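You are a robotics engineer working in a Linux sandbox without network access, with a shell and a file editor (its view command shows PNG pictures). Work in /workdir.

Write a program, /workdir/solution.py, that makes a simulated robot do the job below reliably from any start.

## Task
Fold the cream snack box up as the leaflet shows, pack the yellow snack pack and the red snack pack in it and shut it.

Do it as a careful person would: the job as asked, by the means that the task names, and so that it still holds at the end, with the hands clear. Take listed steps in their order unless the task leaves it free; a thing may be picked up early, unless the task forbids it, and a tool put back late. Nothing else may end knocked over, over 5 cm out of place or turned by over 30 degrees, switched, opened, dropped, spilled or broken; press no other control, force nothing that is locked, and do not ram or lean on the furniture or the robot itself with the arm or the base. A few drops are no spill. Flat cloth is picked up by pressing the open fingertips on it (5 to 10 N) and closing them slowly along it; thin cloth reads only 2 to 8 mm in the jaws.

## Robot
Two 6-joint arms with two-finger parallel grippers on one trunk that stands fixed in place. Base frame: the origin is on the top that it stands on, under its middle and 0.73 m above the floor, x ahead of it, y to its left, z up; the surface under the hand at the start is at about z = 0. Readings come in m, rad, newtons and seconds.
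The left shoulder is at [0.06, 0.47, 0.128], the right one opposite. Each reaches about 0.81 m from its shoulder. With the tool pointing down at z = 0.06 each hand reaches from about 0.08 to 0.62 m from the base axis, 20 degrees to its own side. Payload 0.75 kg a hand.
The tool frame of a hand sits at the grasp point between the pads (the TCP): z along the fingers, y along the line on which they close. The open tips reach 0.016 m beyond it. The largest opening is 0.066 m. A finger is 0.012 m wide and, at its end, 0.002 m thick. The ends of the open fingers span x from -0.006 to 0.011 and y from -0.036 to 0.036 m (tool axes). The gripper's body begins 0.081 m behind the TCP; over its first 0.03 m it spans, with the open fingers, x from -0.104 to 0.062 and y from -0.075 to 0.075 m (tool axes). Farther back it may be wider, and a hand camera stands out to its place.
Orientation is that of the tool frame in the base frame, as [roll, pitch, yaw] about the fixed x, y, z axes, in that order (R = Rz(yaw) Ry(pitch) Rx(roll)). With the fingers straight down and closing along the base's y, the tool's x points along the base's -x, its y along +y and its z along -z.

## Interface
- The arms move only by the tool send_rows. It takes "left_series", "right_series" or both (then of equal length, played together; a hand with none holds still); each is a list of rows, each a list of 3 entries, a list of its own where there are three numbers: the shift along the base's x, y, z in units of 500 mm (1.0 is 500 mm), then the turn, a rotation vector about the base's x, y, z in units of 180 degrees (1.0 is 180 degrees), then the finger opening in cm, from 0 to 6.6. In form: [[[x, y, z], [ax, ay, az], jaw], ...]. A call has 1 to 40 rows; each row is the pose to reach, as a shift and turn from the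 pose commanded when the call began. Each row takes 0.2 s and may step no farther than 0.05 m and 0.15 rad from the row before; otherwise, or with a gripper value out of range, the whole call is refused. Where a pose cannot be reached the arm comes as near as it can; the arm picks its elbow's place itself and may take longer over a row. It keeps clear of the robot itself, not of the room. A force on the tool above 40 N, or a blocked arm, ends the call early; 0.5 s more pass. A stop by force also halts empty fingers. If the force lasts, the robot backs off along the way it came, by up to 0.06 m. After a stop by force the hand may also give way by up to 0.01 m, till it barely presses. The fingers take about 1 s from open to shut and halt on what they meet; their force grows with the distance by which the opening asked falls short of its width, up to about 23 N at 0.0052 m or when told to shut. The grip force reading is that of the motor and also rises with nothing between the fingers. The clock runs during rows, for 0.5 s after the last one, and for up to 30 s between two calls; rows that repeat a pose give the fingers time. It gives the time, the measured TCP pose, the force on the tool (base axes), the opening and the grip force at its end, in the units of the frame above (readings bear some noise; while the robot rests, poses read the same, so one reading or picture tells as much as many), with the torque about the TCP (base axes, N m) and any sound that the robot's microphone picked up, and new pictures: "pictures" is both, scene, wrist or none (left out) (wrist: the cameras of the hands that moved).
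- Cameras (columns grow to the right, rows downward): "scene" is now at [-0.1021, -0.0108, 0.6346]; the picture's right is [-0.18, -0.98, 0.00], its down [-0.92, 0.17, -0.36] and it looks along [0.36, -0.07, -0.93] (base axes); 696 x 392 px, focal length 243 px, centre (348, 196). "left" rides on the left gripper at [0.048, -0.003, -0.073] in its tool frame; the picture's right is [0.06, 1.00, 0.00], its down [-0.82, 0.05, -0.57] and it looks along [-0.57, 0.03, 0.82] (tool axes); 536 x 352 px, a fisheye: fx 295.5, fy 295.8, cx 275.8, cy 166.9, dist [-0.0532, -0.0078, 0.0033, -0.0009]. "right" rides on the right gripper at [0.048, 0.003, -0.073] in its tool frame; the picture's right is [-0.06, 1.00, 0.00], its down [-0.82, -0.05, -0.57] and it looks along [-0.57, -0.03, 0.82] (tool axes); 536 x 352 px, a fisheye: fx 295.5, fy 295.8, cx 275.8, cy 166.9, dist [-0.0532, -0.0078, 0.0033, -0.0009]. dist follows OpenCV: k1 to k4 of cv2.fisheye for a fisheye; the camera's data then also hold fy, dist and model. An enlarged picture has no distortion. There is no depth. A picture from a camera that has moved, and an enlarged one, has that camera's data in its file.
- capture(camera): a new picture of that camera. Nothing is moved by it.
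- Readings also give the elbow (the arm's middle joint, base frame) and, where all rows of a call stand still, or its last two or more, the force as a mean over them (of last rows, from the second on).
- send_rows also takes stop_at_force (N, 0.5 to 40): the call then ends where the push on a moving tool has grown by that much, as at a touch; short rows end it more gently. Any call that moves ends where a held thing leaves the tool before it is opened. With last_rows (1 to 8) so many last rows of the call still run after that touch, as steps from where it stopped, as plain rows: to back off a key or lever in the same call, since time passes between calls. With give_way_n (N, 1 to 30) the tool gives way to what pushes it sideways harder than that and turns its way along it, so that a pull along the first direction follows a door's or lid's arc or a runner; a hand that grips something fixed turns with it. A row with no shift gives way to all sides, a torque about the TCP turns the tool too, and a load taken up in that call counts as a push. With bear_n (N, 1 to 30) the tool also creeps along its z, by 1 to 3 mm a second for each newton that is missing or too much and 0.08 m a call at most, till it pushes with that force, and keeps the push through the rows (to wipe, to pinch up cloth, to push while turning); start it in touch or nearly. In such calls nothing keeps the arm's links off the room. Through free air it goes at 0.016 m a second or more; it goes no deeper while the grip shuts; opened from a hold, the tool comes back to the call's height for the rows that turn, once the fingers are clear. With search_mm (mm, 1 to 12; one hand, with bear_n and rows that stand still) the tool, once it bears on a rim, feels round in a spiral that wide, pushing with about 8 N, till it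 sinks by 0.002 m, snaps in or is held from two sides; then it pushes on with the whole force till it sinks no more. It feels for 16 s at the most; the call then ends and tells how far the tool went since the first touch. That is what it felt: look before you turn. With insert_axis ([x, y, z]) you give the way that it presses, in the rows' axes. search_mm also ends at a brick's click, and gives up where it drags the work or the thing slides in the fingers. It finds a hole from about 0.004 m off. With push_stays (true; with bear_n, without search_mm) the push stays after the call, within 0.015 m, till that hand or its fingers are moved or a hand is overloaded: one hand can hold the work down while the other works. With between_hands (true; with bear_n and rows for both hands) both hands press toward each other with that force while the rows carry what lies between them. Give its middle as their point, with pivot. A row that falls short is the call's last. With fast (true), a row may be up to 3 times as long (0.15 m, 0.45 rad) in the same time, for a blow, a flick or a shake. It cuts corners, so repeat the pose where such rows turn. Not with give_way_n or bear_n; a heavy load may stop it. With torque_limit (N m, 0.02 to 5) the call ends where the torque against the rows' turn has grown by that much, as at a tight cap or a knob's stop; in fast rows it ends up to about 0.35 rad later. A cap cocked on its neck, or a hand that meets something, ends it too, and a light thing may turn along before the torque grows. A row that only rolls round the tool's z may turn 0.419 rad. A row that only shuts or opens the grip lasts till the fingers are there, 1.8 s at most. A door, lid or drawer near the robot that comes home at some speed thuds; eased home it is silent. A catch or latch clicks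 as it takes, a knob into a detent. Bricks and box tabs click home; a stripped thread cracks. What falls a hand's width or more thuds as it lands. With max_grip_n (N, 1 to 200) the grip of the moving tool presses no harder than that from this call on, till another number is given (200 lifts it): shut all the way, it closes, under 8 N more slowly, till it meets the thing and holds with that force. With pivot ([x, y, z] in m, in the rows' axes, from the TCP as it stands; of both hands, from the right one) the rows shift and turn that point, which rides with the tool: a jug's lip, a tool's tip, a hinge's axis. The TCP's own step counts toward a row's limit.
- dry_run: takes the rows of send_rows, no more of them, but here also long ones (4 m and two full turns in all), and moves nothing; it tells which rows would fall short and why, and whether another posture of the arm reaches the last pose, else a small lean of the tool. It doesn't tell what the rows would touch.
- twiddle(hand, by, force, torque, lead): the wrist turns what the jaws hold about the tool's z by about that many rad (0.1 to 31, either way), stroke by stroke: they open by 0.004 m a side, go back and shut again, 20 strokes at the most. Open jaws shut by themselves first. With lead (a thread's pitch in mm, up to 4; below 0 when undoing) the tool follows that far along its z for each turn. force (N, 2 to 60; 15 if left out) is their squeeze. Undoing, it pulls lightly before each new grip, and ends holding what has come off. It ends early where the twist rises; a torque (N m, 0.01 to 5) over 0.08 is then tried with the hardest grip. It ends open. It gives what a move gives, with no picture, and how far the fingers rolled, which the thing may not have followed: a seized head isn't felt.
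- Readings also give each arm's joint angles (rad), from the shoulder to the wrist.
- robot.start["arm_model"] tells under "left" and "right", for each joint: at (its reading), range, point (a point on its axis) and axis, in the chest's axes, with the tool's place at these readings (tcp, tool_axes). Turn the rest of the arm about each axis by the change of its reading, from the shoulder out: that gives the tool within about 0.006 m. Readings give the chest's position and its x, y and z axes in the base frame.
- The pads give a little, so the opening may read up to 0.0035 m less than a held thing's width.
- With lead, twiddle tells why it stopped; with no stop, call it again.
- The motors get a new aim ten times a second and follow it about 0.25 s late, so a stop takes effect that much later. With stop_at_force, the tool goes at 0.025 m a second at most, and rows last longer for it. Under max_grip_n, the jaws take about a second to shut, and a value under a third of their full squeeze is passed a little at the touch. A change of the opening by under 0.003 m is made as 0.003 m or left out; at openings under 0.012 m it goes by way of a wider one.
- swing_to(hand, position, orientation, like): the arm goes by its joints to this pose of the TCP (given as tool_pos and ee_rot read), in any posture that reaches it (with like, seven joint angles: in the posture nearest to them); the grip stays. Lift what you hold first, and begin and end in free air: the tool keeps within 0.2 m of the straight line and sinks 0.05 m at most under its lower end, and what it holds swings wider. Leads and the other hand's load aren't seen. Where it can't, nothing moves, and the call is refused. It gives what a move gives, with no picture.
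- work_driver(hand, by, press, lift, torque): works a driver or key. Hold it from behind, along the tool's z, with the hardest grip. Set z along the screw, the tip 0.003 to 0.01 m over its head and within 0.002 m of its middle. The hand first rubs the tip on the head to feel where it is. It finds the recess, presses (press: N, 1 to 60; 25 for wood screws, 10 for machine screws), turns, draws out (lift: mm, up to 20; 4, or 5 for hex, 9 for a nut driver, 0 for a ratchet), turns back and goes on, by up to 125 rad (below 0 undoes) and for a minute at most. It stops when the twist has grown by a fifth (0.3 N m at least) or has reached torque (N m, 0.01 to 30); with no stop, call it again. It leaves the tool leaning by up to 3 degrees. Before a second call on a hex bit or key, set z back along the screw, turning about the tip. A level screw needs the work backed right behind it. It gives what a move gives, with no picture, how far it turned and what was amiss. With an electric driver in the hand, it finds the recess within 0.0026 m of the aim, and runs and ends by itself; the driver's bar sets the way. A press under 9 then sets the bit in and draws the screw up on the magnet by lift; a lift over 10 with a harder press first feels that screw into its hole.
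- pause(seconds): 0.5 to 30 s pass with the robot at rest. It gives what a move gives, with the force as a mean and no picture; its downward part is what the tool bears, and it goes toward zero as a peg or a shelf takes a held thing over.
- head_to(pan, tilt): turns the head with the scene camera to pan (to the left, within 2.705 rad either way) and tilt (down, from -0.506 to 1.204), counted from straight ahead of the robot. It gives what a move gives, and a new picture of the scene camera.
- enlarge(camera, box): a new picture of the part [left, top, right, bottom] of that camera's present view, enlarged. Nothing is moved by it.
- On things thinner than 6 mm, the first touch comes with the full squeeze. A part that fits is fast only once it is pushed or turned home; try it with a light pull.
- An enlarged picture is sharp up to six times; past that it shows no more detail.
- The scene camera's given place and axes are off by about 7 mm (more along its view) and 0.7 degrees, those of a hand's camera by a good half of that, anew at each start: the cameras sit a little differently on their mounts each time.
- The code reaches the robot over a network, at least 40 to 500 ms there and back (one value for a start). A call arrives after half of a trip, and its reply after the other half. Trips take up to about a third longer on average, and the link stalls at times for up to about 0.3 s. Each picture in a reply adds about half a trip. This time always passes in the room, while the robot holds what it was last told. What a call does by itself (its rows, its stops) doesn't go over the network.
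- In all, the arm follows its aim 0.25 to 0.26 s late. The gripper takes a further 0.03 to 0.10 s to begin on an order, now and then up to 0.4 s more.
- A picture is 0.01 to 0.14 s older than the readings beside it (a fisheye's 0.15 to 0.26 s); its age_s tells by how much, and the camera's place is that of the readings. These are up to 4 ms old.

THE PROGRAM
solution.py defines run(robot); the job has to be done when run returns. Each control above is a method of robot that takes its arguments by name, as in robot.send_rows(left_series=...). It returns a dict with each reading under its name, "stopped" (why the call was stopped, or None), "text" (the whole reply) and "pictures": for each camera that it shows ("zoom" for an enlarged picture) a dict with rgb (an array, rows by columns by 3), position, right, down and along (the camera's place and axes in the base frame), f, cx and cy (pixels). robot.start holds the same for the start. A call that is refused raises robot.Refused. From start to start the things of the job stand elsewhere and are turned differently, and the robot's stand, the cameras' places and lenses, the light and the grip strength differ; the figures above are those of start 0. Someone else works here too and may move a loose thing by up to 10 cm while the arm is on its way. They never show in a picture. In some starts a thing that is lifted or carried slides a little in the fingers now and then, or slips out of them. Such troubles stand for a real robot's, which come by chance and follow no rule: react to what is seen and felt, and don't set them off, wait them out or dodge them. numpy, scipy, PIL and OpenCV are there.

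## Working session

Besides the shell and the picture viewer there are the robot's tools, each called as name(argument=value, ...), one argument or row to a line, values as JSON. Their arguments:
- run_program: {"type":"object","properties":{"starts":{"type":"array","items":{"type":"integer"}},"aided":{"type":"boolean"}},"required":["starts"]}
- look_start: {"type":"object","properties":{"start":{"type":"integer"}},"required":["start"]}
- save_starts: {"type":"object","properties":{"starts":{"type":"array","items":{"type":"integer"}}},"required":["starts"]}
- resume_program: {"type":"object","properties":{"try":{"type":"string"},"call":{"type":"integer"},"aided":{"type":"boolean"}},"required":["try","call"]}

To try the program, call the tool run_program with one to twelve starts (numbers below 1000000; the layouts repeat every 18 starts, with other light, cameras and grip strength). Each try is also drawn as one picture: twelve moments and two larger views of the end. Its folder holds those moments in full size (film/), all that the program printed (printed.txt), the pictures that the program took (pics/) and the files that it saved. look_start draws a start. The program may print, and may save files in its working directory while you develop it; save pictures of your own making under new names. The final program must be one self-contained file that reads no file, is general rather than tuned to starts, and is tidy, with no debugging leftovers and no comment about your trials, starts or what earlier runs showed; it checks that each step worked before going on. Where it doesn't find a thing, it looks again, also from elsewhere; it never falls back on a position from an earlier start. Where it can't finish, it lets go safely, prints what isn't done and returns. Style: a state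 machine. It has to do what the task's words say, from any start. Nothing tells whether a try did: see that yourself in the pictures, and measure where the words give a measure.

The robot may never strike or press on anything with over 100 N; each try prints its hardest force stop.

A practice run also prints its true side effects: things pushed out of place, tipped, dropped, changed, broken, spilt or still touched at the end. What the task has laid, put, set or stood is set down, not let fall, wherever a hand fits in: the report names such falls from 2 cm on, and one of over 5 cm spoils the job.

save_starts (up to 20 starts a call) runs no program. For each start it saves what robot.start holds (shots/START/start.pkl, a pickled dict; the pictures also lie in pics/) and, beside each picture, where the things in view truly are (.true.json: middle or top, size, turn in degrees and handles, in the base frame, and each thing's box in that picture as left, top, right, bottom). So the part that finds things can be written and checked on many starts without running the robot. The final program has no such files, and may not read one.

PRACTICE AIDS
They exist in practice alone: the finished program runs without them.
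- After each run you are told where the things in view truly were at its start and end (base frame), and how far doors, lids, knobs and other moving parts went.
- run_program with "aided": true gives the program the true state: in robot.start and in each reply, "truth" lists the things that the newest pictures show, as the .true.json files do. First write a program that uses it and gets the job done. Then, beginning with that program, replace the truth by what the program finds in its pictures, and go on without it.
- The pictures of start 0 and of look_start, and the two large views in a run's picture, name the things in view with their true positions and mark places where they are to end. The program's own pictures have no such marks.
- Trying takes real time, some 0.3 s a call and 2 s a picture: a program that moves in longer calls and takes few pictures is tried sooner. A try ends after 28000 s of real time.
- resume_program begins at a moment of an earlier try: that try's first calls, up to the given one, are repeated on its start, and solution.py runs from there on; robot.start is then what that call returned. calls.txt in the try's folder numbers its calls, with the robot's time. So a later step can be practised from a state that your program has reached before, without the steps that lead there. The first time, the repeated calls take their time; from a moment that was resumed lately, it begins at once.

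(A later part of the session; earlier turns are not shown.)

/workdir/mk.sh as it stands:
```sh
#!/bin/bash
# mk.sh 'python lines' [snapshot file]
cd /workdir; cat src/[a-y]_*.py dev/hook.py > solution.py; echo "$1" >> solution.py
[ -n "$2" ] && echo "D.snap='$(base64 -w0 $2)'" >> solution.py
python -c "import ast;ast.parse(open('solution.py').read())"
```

```bash
cd /workdir; export OMP_NUM_THREADS=1 OPENBLAS_NUM_THREADS=1; (timeout 570 python dev/plan.py 13 12 3 5 8 1 9 10 0 > /tmp/p1.txt 2>&1 &  timeout 570 python dev/plan.py 16 4 15 14 2 6 7 11 17 > /tmp/p2.txt 2>&1; wait); cat /tmp/p1.txt /tmp/p2.txt
```

```text
13 95,-253,-168: [2.6>70,-184,-173] Ralr0.4 RaLSl0.2 [11.9>120,-214,-183] Rarr0.4 RaRSr0.2 EaLBr0.2 [1.9>70,-174,-173] EaRBr0.2 EaLFl0.2 [10.4>95,-214,-173] EaRFr1.6 RaLS2r0.1 RaRS2r0.2 [77.9>70,-149,-239] TiFr0.6 RaFl0.5 [1.1>145,-114,-194] RoFl0.3 [57.5>145,-139,-254] TiBl0.1 [2.7>145,-164,-248] RaBr0.7 [12.0>130,-114,-209] TwLWr0.4 [1.6>169,-49,-185] TwRWr0.0 CrRWr2.2 [12.0>105,-209,-290] CrLWr0.7 [2.5>145,-124,-245] TwPr0.1 Payl0.2 [12.0>155,-109,-194] Parl0.2 [12.0>180,90,-179] ShLr0.3 PrLl0.0 62s
12 108,-270,169: Ralr0.4 [1.4>105,-209,184] Rarr0.2 RaLSl0.4 RaRSr0.5 EaLBr0.2 [4.0>60,-174,184] EaRBr0.1 EaLFl0.2 [12.9>95,-224,189] EaRFr1.3 RaLS2l0.1 RaRS2r0.4 [130.7>80,-149,114] TiFr0.0 RaFl0.3 RoFl0.3 [15.5>155,-139,114] TiBl0.1 RaBr0.3 [12.0>155,-74,144] TwLWr0.0 [2.0>180,-9,184] TwRWr0.0 [3.1>304,140,118] CrRWl0.4 [12.0>229,60,148] CrLWr2.4 [5.3>159,-134,199] TwPr0.1 Payl0.4 [1.6>219,60,154] Parl0.0 ShLr0.4 PrLl0.0 68s
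3 98,-185,149: Ralr0.1 RaLSr0.1 [30.4>159,-199,164] Rarr0.2 RaRSr0.2 EaLBr0.1 EaRBr0.1 EaLFr0.6 [2.9>85,-159,113] EaRFl0.1 RaLS2r0.1 RaRS2l0.1 TiFr0.0 RaFl0.3 RoFl0.2 [10.7>184,-134,113] TiBl0.1 RaBr0.5 [12.0>169,-49,158] TwLWr0.1 TwRWr0.3 [2.0>180,-164,242] CrRWr0.2 [12.0>194,10,167] CrLWr1.7 [12.0>159,-89,128] TwPr0.2 Payl0.0 Parl0.6 ShLr0.3 PrLr0.0 47s
5 124,232,-20: Rarl0.3 RaRSl0.2 [18.9>180,150,55] Ralr0.1 RaLSr0.1 EaRBl0.1 EaLBl0.2 EaLFr0.1 [20.6>134,150,64] EaRFl0.4 RaLS2r0.1 RaRS2l0.1 TiFl0.0 RaFr0.2 RoFr0.2 TiBr0.3 RaBl0.1 [12.0>180,40,9] TwLWl0.1 TwRWl0.3 [2.0>194,90,-89] CrRWr0.2 CrLWl0.3 [12.0>180,140,-134] TwPr0.2 Payr0.4 [12.0>180,85,-50] Parr0.2 ShLl0.4 PrLl0.0 67s
8 218,135,9: Rall0.1 Rarl0.1 RaRSl0.1 RaLSl0.2 EaLBl0.1 EaRBl0.1 EaLFr0.1 EaRFl0.2 RaRS2l0.1 RaLS2l0.1 [41.5>180,140,-101] TiFr0.0 RaFl0.1 RoFl0.2 TiBr0.0 RaBr0.4 TwLWl0.0 [5.3>169,15,-92] TwRWr0.0 CrRWr0.1 CrLWl0.1 [12.0>229,90,-137] TwPr0.2 Payr0.1 [1.8>229,60,-68] Parr0.2 ShLl0.3 PrLl0.0 68s
1 104,-173,162: Ralr0.1 RaLSr0.2 [61.4>194,-149,162] Rarr0.1 RaRSr0.1 EaLBr0.1 EaRBr0.1 EaRFl0.1 EaLFr0.4 RaLS2r0.1 RaRS2r0.1 [115.5>155,-134,117] TiFr0.0 RaFl0.2 RoFl0.2 TiBl0.2 RaBr0.1 [12.0>169,-64,156] TwLWr0.1 TwRWr0.3 [2.0>169,-114,236] CrRWr0.2 [12.0>180,35,296] CrLWl0.1 TwPl0.3 Payl0.1 Parl1.0 [3.9>219,-159,341] ShLl0.2 PrLr0.0 56s
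9 115,-201,-167: Ralr0.2 RaLSr0.1 [1.7>155,-164,-212] Rarr0.2 RaRSr0.1 EaLBr0.1 EaRBr0.1 EaRFl0.2 EaLFr0.5 RaRS2r0.1 RaLS2r0.1 [157.3>130,-149,-247] TiFr0.1 RaFl0.4 RoFl0.4 TiBl0.2 RaBr0.7 [12.0>159,-74,-202] TwLWr0.3 TwRWr0.3 [2.0>180,-114,-127] CrRWr0.3 [12.0>180,-59,-76] CrLWl0.1 [14.9>169,-99,-151] TwPr0.1 Payl0.2 Parl0.2 [5.8>169,-84,-232] ShLr0.3 PrLr0.0 30s
10 60,-191,-177: Ralr0.4 RaLSl0.3 [15.0>159,-174,-212] Rarr0.2 RaRSr0.1 EaLBr0.1 EaRBr0.1 EaRFl0.2 EaLFr0.3 RaLS2r0.1 RaRS2l0.1 [128.6>130,-139,-242] TiFr0.0 RaFl0.3 RoFl0.3 TiBl0.5 RaBr0.4 [12.0>169,-89,-197] TwLWr0.3 TwRWr0.3 [2.0>180,-89,-122] CrRWr0.1 [12.0>180,-14,-77] CrLWl0.1 [14.9>194,-64,-152] TwPr0.1 Payl0.0 Parl0.2 [8.2>194,-59,-227] ShLr0.3 PrLl0.0 39s
0 124,-226,-169: Ralr0.2 RaLSr0.2 [15.0>194,-149,-199] Rarr0.1 RaRSr0.1 EaLBr0.1 EaRBr0.1 EaRFl0.1 [2.7>130,-164,-253] EaLFr0.3 RaRS2l0.1 RaLS2r0.1 TiFl0.1 RaFl0.5 [4.2>194,-59,-214] RoFl0.2 TiBl0.2 RaBr0.4 TwLWr0.0 [3.3>194,-64,-169] TwRWr0.2 [12.0>105,-184,-79] CrLWl0.1 [12.0>120,-139,-114] CrRWr0.3 TwPr0.3 Payl0.2 [1.7>205,-74,-225] Parl0.0 ShLr0.4 PrLr0.0 58s
16 82,-209,178: Ralr0.2 RaLSl0.2 [2.4>155,-214,168] Rarr0.2 RaRSr0.2 EaLBr0.1 EaRBr0.7 [2.3>80,-164,114] EaRFl0.1 [2.3>70,-184,105] EaLFr0.9 RaRS2l0.1 RaLS2r0.2 TiFr0.2 RaFl0.3 [5.6>180,-74,144] RoFl0.5 TiBl0.2 RaBr0.5 TwLWr0.0 [2.1>184,-59,189] TwRWr0.1 [12.0>134,-139,285] CrLWl0.1 [12.0>155,-189,360] CrRWl0.3 [12.3>130,-124,320] TwPl0.2 [6.7>159,-99,320] Payl1.5 [12.2>70,-214,275] Parr0.7 [12.0>85,-199,320] ShLl0.1 PrLr0.0 87s
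4 31,-185,145: [26.8>110,-214,180] Rarr0.2 Ralr0.2 RaLSr0.2 RaRSr0.5 EaLBr0.2 [3.4>80,-139,195] EaRBr0.1 EaLFl0.1 [33.3>169,-209,201] [2.8>70,-164,102] EaRFl0.2 RaRS2l0.1 RaLS2r0.2 TiFr0.1 RaFl0.4 [3.3>159,-99,162] RoFl0.2 [33.7>169,-99,132] TiBl0.2 RaBr0.1 [3.2>159,-64,156] TwLWr0.1 TwRWr0.4 [2.0>60,-174,96] CrRWl0.6 [12.0>155,-189,72] CrLWr0.4 [2.5>169,-84,126] TwPr0.2 Payl0.2 [1.1>169,50,180] Parl0.1 ShLr0.5 PrLl0.0 73s
15 115,-211,162: Ralr0.1 RaLSr0.2 [5.8>194,-199,162] Rarr0.2 RaRSl0.2 EaLBr0.1 EaRBr0.2 EaLFr0.2 EaRFl0.5 RaRS2l0.1 RaLS2r0.2 [149.9>134,-149,111] TiFr0.1 RaFl0.3 RoFl0.2 TiBl0.2 RaBr1.0 [12.0>159,-74,156] TwLWr0.2 TwRWr0.4 [2.0>169,-139,236] CrRWr0.3 [12.0>120,-149,281] CrLWl0.1 [12.0>120,-149,206] TwPr0.2 Payl0.2 Parr0.3 [6.1>120,-149,311] ShLl0.2 PrLr0.0 51s
14 188,69,-7: [3.8>120,200,-7] Rarl0.1 RaRSl0.1 Rall0.1 RaLSl0.2 EaRBl0.2 [3.6>194,150,-37] EaLBl0.2 EaRFr0.2 EaLFl0.3 RaLS2l0.2 RaRS2l0.2 [5.8>145,135,-112] TiFr0.1 RaFl0.1 RoFl0.4 TiBl0.0 RaBr0.8 TwLWl0.0 [8.7>184,85,-52] CrLWl0.1 [12.0>184,0,-91] TwRWr0.0 CrRWr0.1 [12.0>169,85,-46] TwPl0.1 Payr0.1 Parr0.7 ShLl0.5 PrLl0.0 75s
2 85,-192,161: Ralr0.1 RaLSr0.2 [54.8>159,-174,146] Rarr0.2 RaRSr0.1 EaLBr0.1 EaRBr0.1 EaRFl0.2 EaLFr0.7 RaRS2l0.1 RaLS2r0.1 [162.2>130,-149,110] TiFr0.1 RaFl0.3 RoFl0.2 TiBl0.2 RaBr0.9 [12.0>159,-114,155] TwLWr0.3 TwRWr0.6 [2.0>159,-99,230] CrRWr0.4 [12.0>159,-64,269] CrLWl0.6 [14.9>155,-114,209] TwPr0.1 Payl0.2 Parl0.2 [6.3>155,-124,314] ShLl0.1 PrLr0.0 26s
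6 135,-140,-180: Ralr0.1 RaLSr0.1 [78.6>155,-164,-215] Rarr0.2 RaRSr0.1 EaLBr0.1 EaRBr0.1 EaRFl0.2 EaLFr0.2 RaLS2r0.1 RaRS2r0.1 [103.1>105,-139,-240] TiFr0.0 RaFl0.2 RoFl0.2 [5.3>169,-124,-240] TiBl0.1 RaBr0.0 [8.9>155,-89,-195] TwLWr0.3 TwRWr0.3 [2.0>180,-139,-120] CrRWr0.2 [12.0>169,-114,-75] CrLWl0.1 [14.9>169,-114,-144] TwPr0.1 Payl0.2 Parl0.3 [2.8>130,-139,-45] ShLl0.1 PrLr0.0 44s
7 131,-195,-175: Ralr0.1 RaLSr0.1 Rarr0.6 RaRSr0.6 EaLBr0.4 [2.2>184,-174,-175] EaRBr0.5 EaLFl0.2 [5.4>130,-139,-244] EaRFl0.1 RaRS2l0.1 RaLS2r0.1 TiFr0.0 RaFl0.3 RoFl0.3 TiBl0.4 RaBr0.5 [12.0>180,-64,-205] TwLWr0.1 TwRWr0.3 [2.0>134,-149,-120] CrRWr0.5 [12.0>180,-24,-75] CrLWl0.1 [14.9>169,-89,-145] TwPr0.1 Payl0.2 Parl0.2 [2.9>184,-74,-229] ShLr0.3 PrLr0.0 41s
11 90,-181,164: Ralr0.1 RaLSl0.2 [60.6>169,-189,149] Rarr0.2 RaRSr0.2 EaLBr0.1 EaRBr0.1 EaRFl0.2 EaLFr0.4 RaRS2l0.1 RaLS2r0.1 [136.1>155,-134,113] TiFr0.0 RaFl0.3 RoFl0.2 TiBl0.1 RaBr0.8 [12.0>180,-74,152] TwLWr0.1 TwRWr0.4 [2.0>145,-124,242] CrRWr0.2 [12.0>169,-114,287] CrLWl0.1 [14.2>184,-99,317] TwPl0.2 Payl0.4 [8.2>169,-64,248] Parl0.2 [12.0>184,-99,317] ShLl0.1 PrLr0.0 53s
17 115,-244,145: [5.9>180,-174,154] Ralr0.1 RaLSr0.1 Rarr0.2 RaRSr0.1 EaLBr0.1 EaRBr0.1 EaRFl0.3 EaLFr0.3 RaLS2r0.1 RaRS2r0.1 [85.9>134,-149,109] TiFr0.1 RaFl0.3 RoFl0.4 TiBl0.1 RaBr0.9 [12.0>184,-74,154] TwLWr0.2 TwRWr0.3 [2.0>145,-114,244] CrRWr0.1 [12.0>169,-109,280] CrLWl0.1 [12.9>169,-114,210] TwPr0.1 Payl0.2 Parr0.2 [3.4>180,-124,310] ShLl0.1 PrLr0.0 63s
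```

```bash
cd /workdir; rm -rf old/src_084; cp -r src old/src_084; ./mk.sh "D.notes=('tipped','Pack','Shut')"
```

```text
(no output)
```

run_program(
  starts=[28,37,27,49,30,41],
  aided=true,
)

```text
start 28: the program ran to its end; ended at 1862 s after 883 calls; force stops 2, the hardest at 40 N; side effects: none; picture: runs/084_start28/film.png
truly, at the start (base frame, m): cream snack box middle [0.06, -0.191, 0.002], turned -177.0 degrees; yellow snack pack middle [0.051, 0.173, 0.02], turned 24.0 degrees; cream snack box inside top [0.06, -0.193, 0.003], turned -177.0 degrees; red snack pack middle [0.136, 0.214, 0.02], turned 28.0 degrees; cream snack box left lid wing middle [0.181, -0.408, 0.002], turned to 0.0 degrees (shut 90.0, open 0.0); cream snack box left back ear middle [0.185, -0.297, 0.002], turned to 0.0 degrees (shut 90.0, open 0.0); box leaflet middle [0.454, -0.15, 0.133], turned -87.0 degrees; cream snack box lid middle [0.071, -0.41, 0.002], turned to 0.0 degrees (shut 90.0, open 0.0); cream snack box lid flap middle [0.077, -0.513, 0.002], turned to 0.0 degrees (shut 90.0, open 0.0); cream snack box left side middle [0.18, -0.185, 0.002], turned to 0.0 degrees (shut 90.0, open 0.0); cream snack box back wall middle [0.066, -0.303, 0.002], turned to -0.0 degrees (shut 90.0, open 0.0)
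truly, at the end (base frame, m): cream snack box middle [0.212, 0.025, 0.002], turned -178.0 degrees; yellow snack pack middle [0.247, 0.016, 0.014], turned 0.0 degrees; red snack pack middle [0.177, 0.017, 0.014], turned 1.0 degrees; box leaflet middle [0.454, -0.15, 0.133], turned -87.0 degrees
truly, parts that move: cream snack box left lid wing turns from 90 (shut) to 0 (open) degrees: 0 at the start, 0 to 160.6 on the way, 93.2 at the end; cream snack box left back ear turns from 90 (shut) to 0 (open) degrees: 0 at the start, -39 to 161.5 on the way, 89.7 at the end; cream snack box lid turns from 90 (shut) to 0 (open) degrees: 0 at the start, -0.9 to 93.1 on the way, 93.1 at the end; cream snack box lid flap turns from 90 (shut) to 0 (open) degrees: 0 at the start, 0 to 118.1 on the way, 86.6 at the end; cream snack box left side turns from 90 (shut) to 0 (open) degrees: 0 at the start, 0 to 149.3 on the way, 90.9 at the end; cream snack box back wall turns from 90 (shut) to 0 (open) degrees: -0 at the start, -2.1 to 90.5 on the way, 87.6 at the end; cream snack box left front ear turns from 90 (shut) to 0 (open) degrees: -0 at the start, -39 to 154.3 on the way, 89.6 at the end; cream snack box inner wall turns from 90 (shut) to 0 (open) degrees: -0 at the start, -0 to 111.3 on the way, 88 at the end
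While raising the sides: stopped in row 3 (left hand): the force on the tool passed its limit at 40 N (the readings are from after the stop); the commanded pose is now the measured one
While raising the sides: stopped in row 4 (left hand): the force on the tool passed its limit at 40 N (the readings are from after the stop); the commanded pose is now the measured one
The box is folded, packed and shut.

start 37: the program ran to its end; ended at 1661 s after 737 calls; force stops 0; side effects: none; picture: runs/084_start37/film.png
truly, at the start (base frame, m): cream snack box middle [0.104, -0.173, 0.002], turned 162.0 degrees; yellow snack pack middle [0.176, 0.221, 0.02], turned 107.0 degrees; cream snack box inside top [0.104, -0.174, 0.003], turned 162.0 degrees; red snack pack middle [0.145, 0.31, 0.02], turned 111.0 degrees; box leaflet middle [0.481, -0.107, 0.133], turned -100.0 degrees; cream snack box left front ear middle [0.253, -0.102, 0.002], turned to -0.0 degrees (shut 90.0, open 0.0); cream snack box left side middle [0.218, -0.209, 0.002], turned to 0.0 degrees (shut 90.0, open 0.0); small board middle [0.161, 0.266, 0.005], turned 109.0 degrees; cream snack box front wall middle [0.139, -0.066, 0.002], turned to -0.0 degrees (shut 90.0, open 0.0); cream snack box wall top middle [0.148, -0.038, 0.002], turned to -0.0 degrees (shut 90.0, open 0.0); cream snack box inner wall middle [0.157, -0.011, 0.002], turned to -0.0 degrees (shut 90.0, open 0.0); cream snack box left back ear middle [0.184, -0.316, 0.002], turned to 0.0 degrees (shut 90.0, open 0.0); cream snack box back wall middle [0.07, -0.279, 0.002], turned to -0.0 degrees (shut 90.0, open 0.0); cream snack box right front ear middle [0.025, -0.029, 0.002], turned to -0.0 degrees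 (shut 90.0, open 0.0); cream snack box right side middle [-0.009, -0.136, 0.002], turned to 0.0 degrees (shut 90.0, open 0.0); cream snack box left lid wing middle [0.14, -0.418, 0.002], turned to 0.0 degrees (shut 90.0, open 0.0)
truly, at the end (base frame, m): cream snack box middle [0.236, 0.068, 0.002], turned 179.0 degrees; yellow snack pack middle [0.272, 0.057, 0.014], turned -4.0 degrees; cream snack box inside top [0.236, 0.066, 0.003], turned 179.0 degrees; red snack pack middle [0.2, 0.055, 0.014], turned 178.0 degrees; small board middle [0.161, 0.266, 0.005], turned 109.0 degrees; cream snack box wall top middle [0.238, 0.151, 0.052], turned to 93.6 degrees (shut 90.0, open 0.0); box leaflet middle [0.481, -0.107, 0.133], turned -100.0 degrees
truly, parts that move: cream snack box left front ear turns from 90 (shut) to 0 (open) degrees: -0 at the start, -43.4 to 153.9 on the way, 89.6 at the end; cream snack box left side turns from 90 (shut) to 0 (open) degrees: 0 at the start, 0 to 150.6 on the way, 91.2 at the end; cream snack box front wall turns from 90 (shut) to 0 (open) degrees: -0 at the start, -0.1 to 90.6 on the way, 89.5 at the end; cream snack box wall top turns from 90 (shut) to 0 (open) degrees: -0 at the start, -0 to 98.3 on the way, 93.6 at the end; cream snack box inner wall turns from 90 (shut) to 0 (open) degrees: -0 at the start, -0 to 109.7 on the way, 85.6 at the end; cream snack box left back ear turns from 90 (shut) to 0 (open) degrees: 0 at the start, -43.4 to 158 on the way, 90.3 at the end; cream snack box back wall turns from 90 (shut) to 0 (open) degrees: -0 at the start, -1.9 to 90.6 on the way, 87.6 at the end; cream snack box right front ear turns from 90 (shut) to 0 (open) degrees: -0 at the start, -50.7 to 154.2 on the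 way, 89.6 at the end
The box is folded, packed and shut.

start 27: the program ran to its end; ended at 1690 s after 802 calls; force stops 0; side effects: none; picture: runs/084_start27/film.png
truly, at the start (base frame, m): cream snack box middle [0.115, -0.201, 0.002], turned -167.0 degrees; yellow snack pack middle [0.161, 0.184, 0.02], turned -17.0 degrees; cream snack box inside top [0.115, -0.203, 0.003], turned -167.0 degrees; red snack pack middle [0.252, 0.159, 0.02], turned -13.0 degrees; cream snack box left front ear middle [0.206, -0.065, 0.002], turned to -0.0 degrees (shut 90.0, open 0.0); box leaflet middle [0.445, -0.189, 0.133], turned -93.0 degrees; small board middle [0.206, 0.171, 0.005], turned -15.0 degrees; cream snack box left lid wing middle [0.272, -0.393, 0.002], turned to 0.0 degrees (shut 90.0, open 0.0); cream snack box left back ear middle [0.256, -0.283, 0.002], turned to 0.0 degrees (shut 90.0, open 0.0); cream snack box left side middle [0.231, -0.174, 0.002], turned to 0.0 degrees (shut 90.0, open 0.0); cream snack box inner wall middle [0.077, -0.036, 0.002], turned to -0.0 degrees (shut 90.0, open 0.0); cream snack box wall top middle [0.083, -0.064, 0.002], turned to -0.0 degrees (shut 90.0, open 0.0); cream snack box front wall middle [0.089, -0.092, 0.002], turned to -0.0 degrees (shut 90.0, open 0.0); cream snack box lid middle [0.164, -0.415, 0.002], turned to 0.0 degrees (shut 90.0, open 0.0); cream snack box lid flap middle [0.187, -0.515, 0.002], turned to 0.0 degrees (shut 90.0, open 0.0); cream snack box back wall middle [0.14, -0.311, 0.002], turned to -0.0 degrees (shut 90.0, open 0.0)
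truly, at the end (base frame, m): cream snack box middle [0.205, 0.001, 0.002], turned 173.0 degrees; yellow snack pack middle [0.241, -0.009, 0.014], turned -6.0 degrees; red snack pack middle [0.168, -0.004, 0.014], turned -7.0 degrees; box leaflet middle [0.445, -0.189, 0.133], turned -93.0 degrees
truly, parts that move: cream snack box left front ear turns from 90 (shut) to 0 (open) degrees: -0 at the start, -35.9 to 153.5 on the way, 89.6 at the end; cream snack box left lid wing turns from 90 (shut) to 0 (open) degrees: 0 at the start, 0 to 159.5 on the way, 92.4 at the end; cream snack box left back ear turns from 90 (shut) to 0 (open) degrees: 0 at the start, -35.8 to 150.1 on the way, 89.5 at the end; cream snack box left side turns from 90 (shut) to 0 (open) degrees: 0 at the start, 0 to 148.5 on the way, 90.8 at the end; cream snack box inner wall turns from 90 (shut) to 0 (open) degrees: -0 at the start, -0 to 109.8 on the way, 93.9 at the end; cream snack box wall top turns from 90 (shut) to 0 (open) degrees: -0 at the start, -0.1 to 97.4 on the way, 85.2 at the end; cream snack box front wall turns from 90 (shut) to 0 (open) degrees: -0 at the start, -0.1 to 90.5 on the way, 89.5 at the end; cream snack box lid turns from 90 (shut) to 0 (open) degrees: 0 at the start, -1 to 93.6 on the way, 93.6 at the end
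The box is folded, packed and shut.

start 49: the program ran to its end; ended at 2519 s after 1032 calls; force stops 2, the hardest at 45 N; side effects: none; picture: runs/084_start49/film.png
truly, at the start (base frame, m): cream snack box middle [0.095, -0.253, 0.002], turned -168.0 degrees; yellow snack pack middle [0.159, 0.133, 0.02], turned 54.0 degrees; cream snack box inside top [0.095, -0.255, 0.003], turned -168.0 degrees; red snack pack middle [0.211, 0.211, 0.02], turned 58.0 degrees; box leaflet middle [0.381, -0.262, 0.133], turned -90.0 degrees; cream snack box left lid wing middle [0.247, -0.449, 0.002], turned to 0.0 degrees (shut 90.0, open 0.0); cream snack box left back ear middle [0.234, -0.338, 0.002], turned to 0.0 degrees (shut 90.0, open 0.0); cream snack box left side middle [0.212, -0.229, 0.002], turned to 0.0 degrees (shut 90.0, open 0.0); cream snack box lid middle [0.139, -0.468, 0.002], turned to 0.0 degrees (shut 90.0, open 0.0); cream snack box back wall middle [0.117, -0.363, 0.002], turned to -0.0 degrees (shut 90.0, open 0.0); cream snack box lid flap middle [0.16, -0.568, 0.002], turned to 0.0 degrees (shut 90.0, open 0.0); small board middle [0.185, 0.172, 0.005], turned 56.0 degrees; cream snack box left front ear middle [0.189, -0.119, 0.002], turned to -0.0 degrees (shut 90.0, open 0.0)
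truly, at the end (base frame, m): yellow snack pack middle [0.142, -0.097, 0.014], turned 117.0 degrees; cream snack box inside top [0.165, -0.126, 0.003], turned 116.0 degrees; red snack pack middle [0.177, -0.165, 0.014], turned -62.0 degrees; box leaflet middle [0.386, -0.26, 0.133], turned -89.0 degrees; cream snack box left side middle [0.207, -0.21, 0.027], turned to 89.8 degrees (shut 90.0, open 0.0); cream snack box left lid wing middle [0.201, -0.207, 0.031], turned to 93.8 degrees (shut 90.0, open 0.0)
truly, parts that move: cream snack box left lid wing turns from 90 (shut) to 0 (open) degrees: 0 at the start, -1.4 to 159.6 on the way, 93.8 at the end; cream snack box left back ear turns from 90 (shut) to 0 (open) degrees: 0 at the start, -47.3 to 151.7 on the way, 89.4 at the end; cream snack box left side turns from 90 (shut) to 0 (open) degrees: 0 at the start, 0 to 151.4 on the way, 89.8 at the end; cream snack box lid turns from 90 (shut) to 0 (open) degrees: 0 at the start, -0.9 to 93.2 on the way, 93.2 at the end; cream snack box back wall turns from 90 (shut) to 0 (open) degrees: -0 at the start, -2.1 to 90.5 on the way, 87.6 at the end; cream snack box lid flap turns from 90 (shut) to 0 (open) degrees: 0 at the start, 0 to 116.2 on the way, 86.5 at the end; cream snack box left front ear turns from 90 (shut) to 0 (open) degrees: -0 at the start, -47.4 to 156.2 on the way, 89.6 at the end; cream snack box inner wall turns from 90 (shut) to 0 (open) degrees: -0 at the start, -0 to 111.4 on the way, 94.3 at the end
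While folding the ears in: a pose was out of reach
While folding the ears in: a pose was out of reach
While folding the ears in: stopped in row 7 (left hand): the force on the tool passed its limit at 45 N (the readings are from after the stop) (hand on the other arm); the commanded pose is now the measured one
The box is folded, packed and shut.

start 30: the program ran to its end; ended at 1829 s after 885 calls; force stops 0; side effects: none; picture: runs/084_start30/film.png
truly, at the start (base frame, m): cream snack box middle [0.108, -0.27, 0.002], turned 169.0 degrees; yellow snack pack middle [0.013, 0.21, 0.02], turned -38.0 degrees; cream snack box inside top [0.107, -0.272, 0.003], turned 169.0 degrees; red snack pack middle [0.089, 0.155, 0.02], turned -34.0 degrees; cream snack box left back ear middle [0.203, -0.403, 0.002], turned to 0.0 degrees (shut 90.0, open 0.0); cream snack box left lid wing middle [0.171, -0.51, 0.002], turned to 0.0 degrees (shut 90.0, open 0.0); box leaflet middle [0.402, -0.247, 0.133], turned -89.0 degrees; cream snack box left side middle [0.225, -0.294, 0.002], turned to 0.0 degrees (shut 90.0, open 0.0); cream snack box lid middle [0.065, -0.485, 0.002], turned to 0.0 degrees (shut 90.0, open 0.0); cream snack box back wall middle [0.086, -0.38, 0.002], turned to -0.0 degrees (shut 90.0, open 0.0); cream snack box lid flap middle [0.044, -0.586, 0.002], turned to 0.0 degrees (shut 90.0, open 0.0); cream snack box left front ear middle [0.247, -0.183, 0.002], turned to -0.0 degrees (shut 90.0, open 0.0)
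truly, at the end (base frame, m): cream snack box middle [0.123, -0.136, 0.002], turned -29.0 degrees; yellow snack pack middle [0.163, -0.144, 0.014], turned -30.0 degrees; red snack pack middle [0.098, -0.107, 0.014], turned -30.0 degrees; box leaflet middle [0.402, -0.247, 0.133], turned -89.0 degrees; cream snack box right side middle [0.205, -0.182, 0.027], turned to 89.8 degrees (shut 90.0, open 0.0); cream snack box right lid wing middle [0.204, -0.176, 0.032], turned to 88.0 degrees (shut 90.0, open 0.0)
truly, parts that move: cream snack box left back ear turns from 90 (shut) to 0 (open) degrees: 0 at the start, -46.1 to 161.1 on the way, 89.6 at the end; cream snack box left lid wing turns from 90 (shut) to 0 (open) degrees: 0 at the start, 0 to 158.4 on the way, 90.8 at the end; cream snack box left side turns from 90 (shut) to 0 (open) degrees: 0 at the start, 0 to 151.1 on the way, 91.2 at the end; cream snack box lid turns from 90 (shut) to 0 (open) degrees: 0 at the start, -1.6 to 93 on the way, 93 at the end; cream snack box back wall turns from 90 (shut) to 0 (open) degrees: -0 at the start, -2 to 90.5 on the way, 87.6 at the end; cream snack box lid flap turns from 90 (shut) to 0 (open) degrees: 0 at the start, 0 to 115.9 on the way, 86.7 at the end; cream snack box left front ear turns from 90 (shut) to 0 (open) degrees: -0 at the start, -46.1 to 168.6 on the way, 89.6 at the end; cream snack box inner wall turns from 90 (shut) to 0 (open) degrees: -0 at the start, -0 to 111.3 on the way, 84.4 at the end
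While folding the ears in: a pose was out of reach
The box is folded, packed and shut.

start 41: the program ran to its end; ended at 1939 s after 776 calls; force stops 0; side effects: none; picture: runs/084_start41/film.png
truly, at the start (base frame, m): cream snack box middle [0.124, 0.232, 0.002], turned -20.0 degrees; yellow snack pack middle [0.207, -0.164, 0.02], turned -150.0 degrees; cream snack box inside top [0.124, 0.234, 0.003], turned -20.0 degrees; red snack pack middle [0.128, -0.214, 0.02], turned -146.0 degrees; cream snack box right back ear middle [0.274, 0.297, 0.002], turned to 0.0 degrees (shut 90.0, open 0.0); cream snack box right lid wing middle [0.303, 0.404, 0.002], turned to 0.0 degrees (shut 90.0, open 0.0); cream snack box back wall middle [0.162, 0.338, 0.002], turned to -0.0 degrees (shut 90.0, open 0.0); cream snack box lid middle [0.199, 0.438, 0.002], turned to 0.0 degrees (shut 90.0, open 0.0); cream snack box right side middle [0.236, 0.192, 0.002], turned to 0.0 degrees (shut 90.0, open 0.0); cream snack box lid flap middle [0.234, 0.535, 0.002], turned to 0.0 degrees (shut 90.0, open 0.0); cream snack box left back ear middle [0.05, 0.378, 0.002], turned to 0.0 degrees (shut 90.0, open 0.0); small board middle [0.168, -0.189, 0.005], turned -148.0 degrees; cream snack box right front ear middle [0.198, 0.086, 0.002], turned to -0.0 degrees (shut 90.0, open 0.0); cream snack box left side middle [0.011, 0.273, 0.002], turned to 0.0 degrees (shut 90.0, open 0.0); cream snack box front wall middle [0.085, 0.127, 0.002], turned to -0.0 degrees (shut 90.0, open 0.0); cream snack box wall top middle [0.075, 0.1, 0.002], turned to -0.0 degrees (shut 90.0, open 0.0)
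truly, at the end (base frame, m): cream snack box middle [0.145, 0.047, 0.002], turned -47.0 degrees
truly, parts that move: cream snack box right back ear turns from 90 (shut) to 0 (open) degrees: 0 at the start, -43.8 to 146.9 on the way, 89.5 at the end; cream snack box right lid wing turns from 90 (shut) to 0 (open) degrees: 0 at the start, 0 to 159.5 on the way, 93.5 at the end; cream snack box back wall turns from 90 (shut) to 0 (open) degrees: -0 at the start, -2.4 to 90.5 on the way, 87.6 at the end; cream snack box lid turns from 90 (shut) to 0 (open) degrees: 0 at the start, -1.2 to 93.7 on the way, 93.7 at the end; cream snack box right side turns from 90 (shut) to 0 (open) degrees: 0 at the start, 0 to 150.5 on the way, 91.1 at the end; cream snack box lid flap turns from 90 (shut) to 0 (open) degrees: 0 at the start, 0 to 116.8 on the way, 86 at the end; cream snack box left back ear turns from 90 (shut) to 0 (open) degrees: 0 at the start, -41.2 to 147.1 on the way, 89.4 at the end; cream snack box right front ear turns from 90 (shut) to 0 (open) degrees: -0 at the start, -43.8 to 159 on the way, 89.6 at the end
The box is folded, packed and shut.
```

```bash
cd /workdir; for s in 28 37 27 49 30 41; do echo "== $s"; tail -2 runs/084_start$s/log.txt | cut -c1-200; done; for s in 28 49; do echo "=== $s"; cat runs/084_start$s/log.txt | grep -v "^[0-9]* *\(hooked\|raise\|tipped\|crimp\|seen\|over\|lowered\|astride\|tuck\)\|left the tool" | sed -E 's/ [lr]\[[-0-9 ]*\]//g; s/ @[-0-9,]*//; s/^[0-9]+ +//; s/^look //' | cut -c1-150| tr '\n' ';'; echo; done
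```

```text
== 28
END done LS91 RS90 LF90 RF90 LB90 RB89 F89 T91 I88 B88 L93 P87 LW93 RW92
took 1693s, 883 calls, clock 1862 {'send_rows': 1111, 'swing_to': 4, 'head_to': 3, 'enlarge': 28, 'capture': 121, 'pause': 134}
== 37
END done LS91 RS91 LF90 RF90 LB90 RB90 F90 T94 I86 B88 L93 P87 LW93 RW93
took 1598s, 737 calls, clock 1660 {'send_rows': 996, 'swing_to': 2, 'head_to': 4, 'enlarge': 32, 'capture': 123, 'pause': 125}
== 27
END done LS91 RS90 LF90 RF90 LB90 RB89 F90 T85 I94 B88 L94 P86 LW92 RW90
took 1540s, 802 calls, clock 1690 {'send_rows': 1029, 'swing_to': 5, 'head_to': 3, 'enlarge': 26, 'capture': 107, 'pause': 127}
== 49
END done LS90 RS91 LF90 RF90 LB89 RB90 F90 T85 I94 B88 L93 P86 LW94 RW92
took 2044s, 1032 calls, clock 2518 {'send_rows': 1405, 'swing_to': 5, 'head_to': 4, 'enlarge': 45, 'capture': 153, 'pause': 126}
== 30
END done LS91 RS90 LF90 RF90 LB90 RB89 F90 T95 I84 B88 L93 P87 LW91 RW88
took 1637s, 885 calls, clock 1828 {'send_rows': 1097, 'swing_to': 4, 'head_to': 4, 'enlarge': 28, 'capture': 116, 'pause': 123}
== 41
END done LS90 RS91 LF90 RF90 LB89 RB90 F89 T89 I91 B88 L94 P86 LW94 RW94
took 1737s, 776 calls, clock 1938 {'send_rows': 1135, 'swing_to': 3, 'head_to': 4, 'enlarge': 45, 'capture': 135, 'pause': 117}
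=== 28
survey e6,3,0.6 l463,-143e11 b94,193 r136,214e1 y52,173e1 edges [];e6,3,0.6 0.96 ;  cal l 12 off [ 1.   0.3 -0.7 -0.8  2.7 -0.5] shift [ 2.8  3.4 -0.1] cam [ 0.6  0.4 -5.4] miss 0.9 1.3;  cal r 11 off [ 1.4 -0.1  0.1 -2.1 -1.2  0.5] shift [5.2 3.1 0.2] cam [-2.9  1.4 -1.9] miss 0.8 1.3;Raise left side a little 0.2;e6,2,0.9 0.97 ;Raise left side a little 0.6;!! 148 stopped in row 3 (left hand): the force on the tool passed its limit at 40 N (the readings are from after the  < play1580 push1567;PRINT While raising the sides: stopped in row 3 (left hand): the force on the tool passed its limit at 40 N (the readings are from after the stop); th;e5,2,0.2 0.98 ;Drag for Raise left side a little to 159,-184,157 2.3;e6,3,0.5 0.97 ;Raise left side a little 0.1;LS10 e6,4,1.1 0.97 ;Raise LS 0.1;LS89 LF-20 LB-20 e6,4,0.9 0.98 ;Carry for Raise right side a little to 169,-189,159 2.2;e6,4,1.0 0.97 ;Raise right side a little 0.2;e6,4,0.5 0.99 ;Raise right side a little 0.6;e6,4,0.8 0.98 ;Raise RS 0.2;e6,4,0.2 0.98 ;Raise right side a little 0.2;!! 299 stopped in row 4 (left hand): the force on the tool passed its limit at 40 N (the readings are from after the  < play1580 push1567;PRINT While raising the sides: stopped in row 4 (left hand): the force on the tool passed its limit at 40 N (the readings are from after the stop); th;e6,4,1.0 0.99 ;Raise right side a little 0.7;RS10 e6,4,0.5 0.99 ;Raise RS 0.2;RS90 RF-22 RB-22 e6,5,1.1 0.98 ;Ear LB 0.1;LS78 LB84 e6,5,1.1 0.96 ;Ear LB 0.1;LB96 e6,4,0.2 0.98 ;Ear RB 0.6;RS82 RB87 e6,4,1.1 0.94 ;Ear RF 0.8;RS77 RF86 e6,4,0.2 0.92 ;Carry for Ear LF to 130,-139,115 1.8;e6,3,0.4 0.85 ;Ear LF 0.4;LS72(75) LF90 e6,3,0.4 0.84 ;Raise right side again 0.1;RS90 e6,3,0.3 0.90 ;Raise left side again 0.1;LS90 e6,3,0.3 0.87 ;Tip F 0.0;F12 e6,3,0.3 0.87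 ;Raise F 0.3;RS88 F49 e6,3,0.2 0.89 ;Roll F 0.5;TEXT 538 heard: click, click;RF90 F90 T80 I99 e5,3,0.9 0.82 ;Carry for Tip B to 205,-64,135 1.4;e4,3,0.6 0.87 ;Tip B 0.1;B12 e4,4,1.1 0.90 ;Raise B 0.1;B43 L22 e4,4,1.2 0.90 ;Twist LW 0.0;LW64 e4,4,1.0 0.90 ;Carry for Twist RW to 194,-24,-164 9.0;e4,4,0.3 0.95 ;Twist RW 0.2;B41 L20 RW64 e3,3,0.5 0.91 ;Carry for Crimp LW to 180,-24,-74 12.0;e2,3,0.6 0.90 ;Crimp LW 0.1;B44(41) L21(24) LW94 e3,3,1.2 0.86 ;Carry for Crimp RW to 134,-109,-116 12.0;e4,3,0.8 0.89 ;Crimp RW 0.2;RW93 e4,2,0.5 0.90 ;Twist P 0.4;B30 P67(63) e4,3,0.5 0.92 ;Carry for Pack yellow to 219,-14,-179 1.7;L21(26) e3,4,0.7 0.85 ;Pack yellow 0.0;B26? L21(27) e3,4,0.7 0.86 ;Pack red 0.0;L21(27) e3,4,0.7 0.87 ;Shut L 0.3;RB90(86) T91(80) I88(99) B90 L40 e3,3,0.6 0.85 x3;RB90(86) T91(80) I88(99) L60 P75 e3,4,0.5 0.89 x3;LB90(95) T91(80) I88(99) B87(91) L85(81) P92(74) RW93(106) e3,-1,0.8 0.87 ;PressShut L 0.0;T91(80) I88(99) L93 P87 LW93(89) e3,4,0.8 0.88 ;T80? I99? B88? LW89? RW89? e3,4,0.8 0.88 ;PRINT The box is folded, packed and shut.;END done LS91 RS90 LF90 RF90 LB90 RB89 F89 T91 I88 B88 L93 P87 LW93 RW92;took 1693s, 883 calls, clock 1862 {'send_rows': 1111, 'swing_to': 4, 'head_to': 3, 'enlarge': 28, 'capture': 121, 'pause': 134};
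=== 49
survey e-1,3,-0.6 l383,-258e3 b186,173e2 r215,212e4 y161,134e3 edges [];e-1,3,-0.6 0.99 ;  cal l 11 off [-0.8 -0.2  0.1  1.2 -0.1 -1. ] shift [ 4.5 -0.  -2. ] cam [-3.5  0.4 -0. ] miss 0.6 1.0;  cal r 10 off [-0.7 -0.   0.6  1.1 -0.5 -0.4] shift [-1.4  1.2  1. ] cam [-3.4 -0.8 -1. ] miss 1.0 2.0;Drag for Raise left side a little to 70,-184,-174 1.7;e0,3,-0.1 1.00 ;Raise left side a little 1.0;LS7 e0,4,0.0 0.98 ;Raise LS 0.2;LS90 LF-25 LB-25 e0,3,-0.4 0.97 ;Carry for Raise right side a little to 110,-214,179 9.3;e-1,3,-0.6 0.95 ;Raise right side a little 0.2;e0,3,-0.7 0.97 ;Carry for Raise right side a little to 130,-214,174 1.0;e0,4,-0.3 0.96 ;Raise right side a little 0.5;e-1,4,-0.1 0.96 ;Raise RS 0.7;e-1,3,-0.5 0.98 ;Raise right side a little 0.4;e-1,3,0.0 0.97 ;Carry for Raise right side a little to 120,-214,174 3.6;e0,3,-0.0 0.95 ;Raise right side a little 0.6;RS6 e0,3,-0.5 0.98 ;Raise RS 0.3;RS89 RF-20 RB-20 e0,3,-0.7 0.97 ;Ear LB 0.3;LS81(83) LB88(85) e0,3,-0.7 0.94 ;Carry for Ear RB to 70,-149,-166 3.3;e0,3,0.1 0.93 ;Ear RB 0.2;RS82(89) RB86(82) e0,3,0.1 0.84 ;Ear RB 0.1;RS79(90) RB87(82) e0,3,0.1 0.84 ;Ear LF 0.2;LS73(76) RS79(90) LF92 RB87(83) e0,2,0.1 0.81 ;Carry for Ear RF to 80,-214,-176 28.6;LS76 RB87(83) e-1,3,0.0 0.92 ;Ear RF 1.7;TEXT 431 right hand out of reach, approached as far as the arm can: row 2 (row 2: the arm would meet the robot's body; ;PRINT While folding the ears in: a pose was out of reach;TEXT 433 right hand out of reach, approached as far as the arm can: row 1 (row 1: the arm would meet the robot's body; ;TEXT 435 right hand out of reach, approached as far as the arm can: row 1 (row 1: the arm would meet the robot's body; ;TEXT 437 right hand out of reach, approached as far as the arm can: row 1 (row 1: the arm would meet the robot's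 body; ;e-1,3,-0.0 0.93 ;Ear RF 2.7;TEXT 450 right hand out of reach, approached as far as the arm can: row 2 (row 2: the arm would meet the robot's body; ;PRINT While folding the ears in: a pose was out of reach;TEXT 452 right hand out of reach, approached as far as the arm can: row 1 (row 1: the arm would meet the robot's body; ;TEXT 454 right hand out of reach, approached as far as the arm can: row 1 (row 1: the arm would meet the robot's body; ;TEXT 456 right hand out of reach, approached as far as the arm can: row 1 (row 1: the arm would meet the robot's body; ;RF-17 e0,3,-0.1 0.93 ;Carry for Ear RF to 145,-274,168 3.6;e0,3,-0.5 0.91 ;Ear RF 4.0;!! 485 stopped in row 7 (left hand): the force on the tool passed its limit at 45 N (the readings are from after the  < play1693;PRINT While folding the ears in: stopped in row 7 (left hand): the force on the tool passed its limit at 45 N (the readings are from after the stop) (;!! 490 stopped in row 6 (left hand): the force on the tool passed its limit at 40 N (the readings are from after the  < recover2308 withdraw1469 <lamb;RF-17(-13) e-1,4,-0.7 0.87 ;Carry for Ear RF to 80,-224,-170 4.8;RS80(76) e-1,3,-0.0 0.94 ;Ear RF 2.6;RS72(75) RF89 e0,3,-0.8 0.93 ;Raise left side again 0.2;LS91 e0,3,-0.7 0.89 ;Raise right side again 0.5;RS90 e0,3,-0.6 0.89 ;Carry for Tip F to 70,-159,113 111.7;e0,3,-0.7 0.89 ;Tip F 0.8;F12(15) e1,3,-0.5 0.92 ;Raise F 0.5;F49 e1,2,-0.7 0.93 ;Roll F 0.7;TEXT 634 heard: click, click;LF90 F90 T80 I100 e1,2,-0.0 0.85 ;Carry for Tip B to 130,-174,97 19.5;e0,2,-0.6 0.80 ;Tip B 0.1;B14 e0,1,-0.7 0.92 ;Carry for Raise B to 145,-139,118 1.3;e0,2,-0.2 0.89 ;Raise B 0.2;B43 L22 e0,2,-0.0 0.90 ;Carry for Twist RW to 155,-109,169 10.7;e0,2,-0.3 0.93 ;Twist RW 0.3;B41 RW69? e1,2,-0.1 0.91 ;Carry for Crimp RW to 60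,-189,94 5.5;e0,3,-0.6 0.88 ;Crimp RW 0.4;B44 RW92 e0,2,-0.4 0.87 ;Carry for Twist LW to 155,-189,71 12.0;LW-4? e0,2,-0.4 0.81 ;Twist LW 0.7;LW66? e0,2,-0.7 0.79 ;Crimp LW 0.5;LW95 e-1,2,-0.1 0.82 ;Carry for Twist P to 145,-124,114 4.3;e0,2,0.0 0.85 ;Twist P 0.1;B29 L24? P67 e1,1,-0.5 0.87 ;Pack yellow 0.2;B27? e1,2,-0.2 0.88 ;Carry for Pack red to 155,-109,166 12.0;B29 L21(23) e0,2,-0.7 0.89 ;Pack red 0.2;e0,2,-0.8 0.88 ;Carry for Shut L to 130,-139,111 12.0;e0,2,-0.7 0.87 ;Shut L 1.2;RS92 RB90(87) T85(80) I94(99) B90 L40 e1,2,-0.0 0.82 x3;LB90(88) T85(80) I94(99) L62 P71 e1,1,-0.1 0.85 x3;T85(80) I94(99) B87 L85 P92(88) LW94(89) e1,1,-0.9 0.83 ;PressShut L 0.0;T85(80) I94(99) L93 P86 LW94(89) e1,1,-0.7 0.83 ;T80? I99? B88? LW94(89) RW89? e0,2,-0.8 0.83 ;PRINT The box is folded, packed and shut.;END done LS90 RS91 LF90 RF90 LB89 RB90 F90 T85 I94 B88 L93 P86 LW94 RW92;took 2044s, 1032 calls, clock 2518 {'send_rows': 1405, 'swing_to': 5, 'head_to': 4, 'enlarge': 45, 'capture': 153, 'pause': 126};
```

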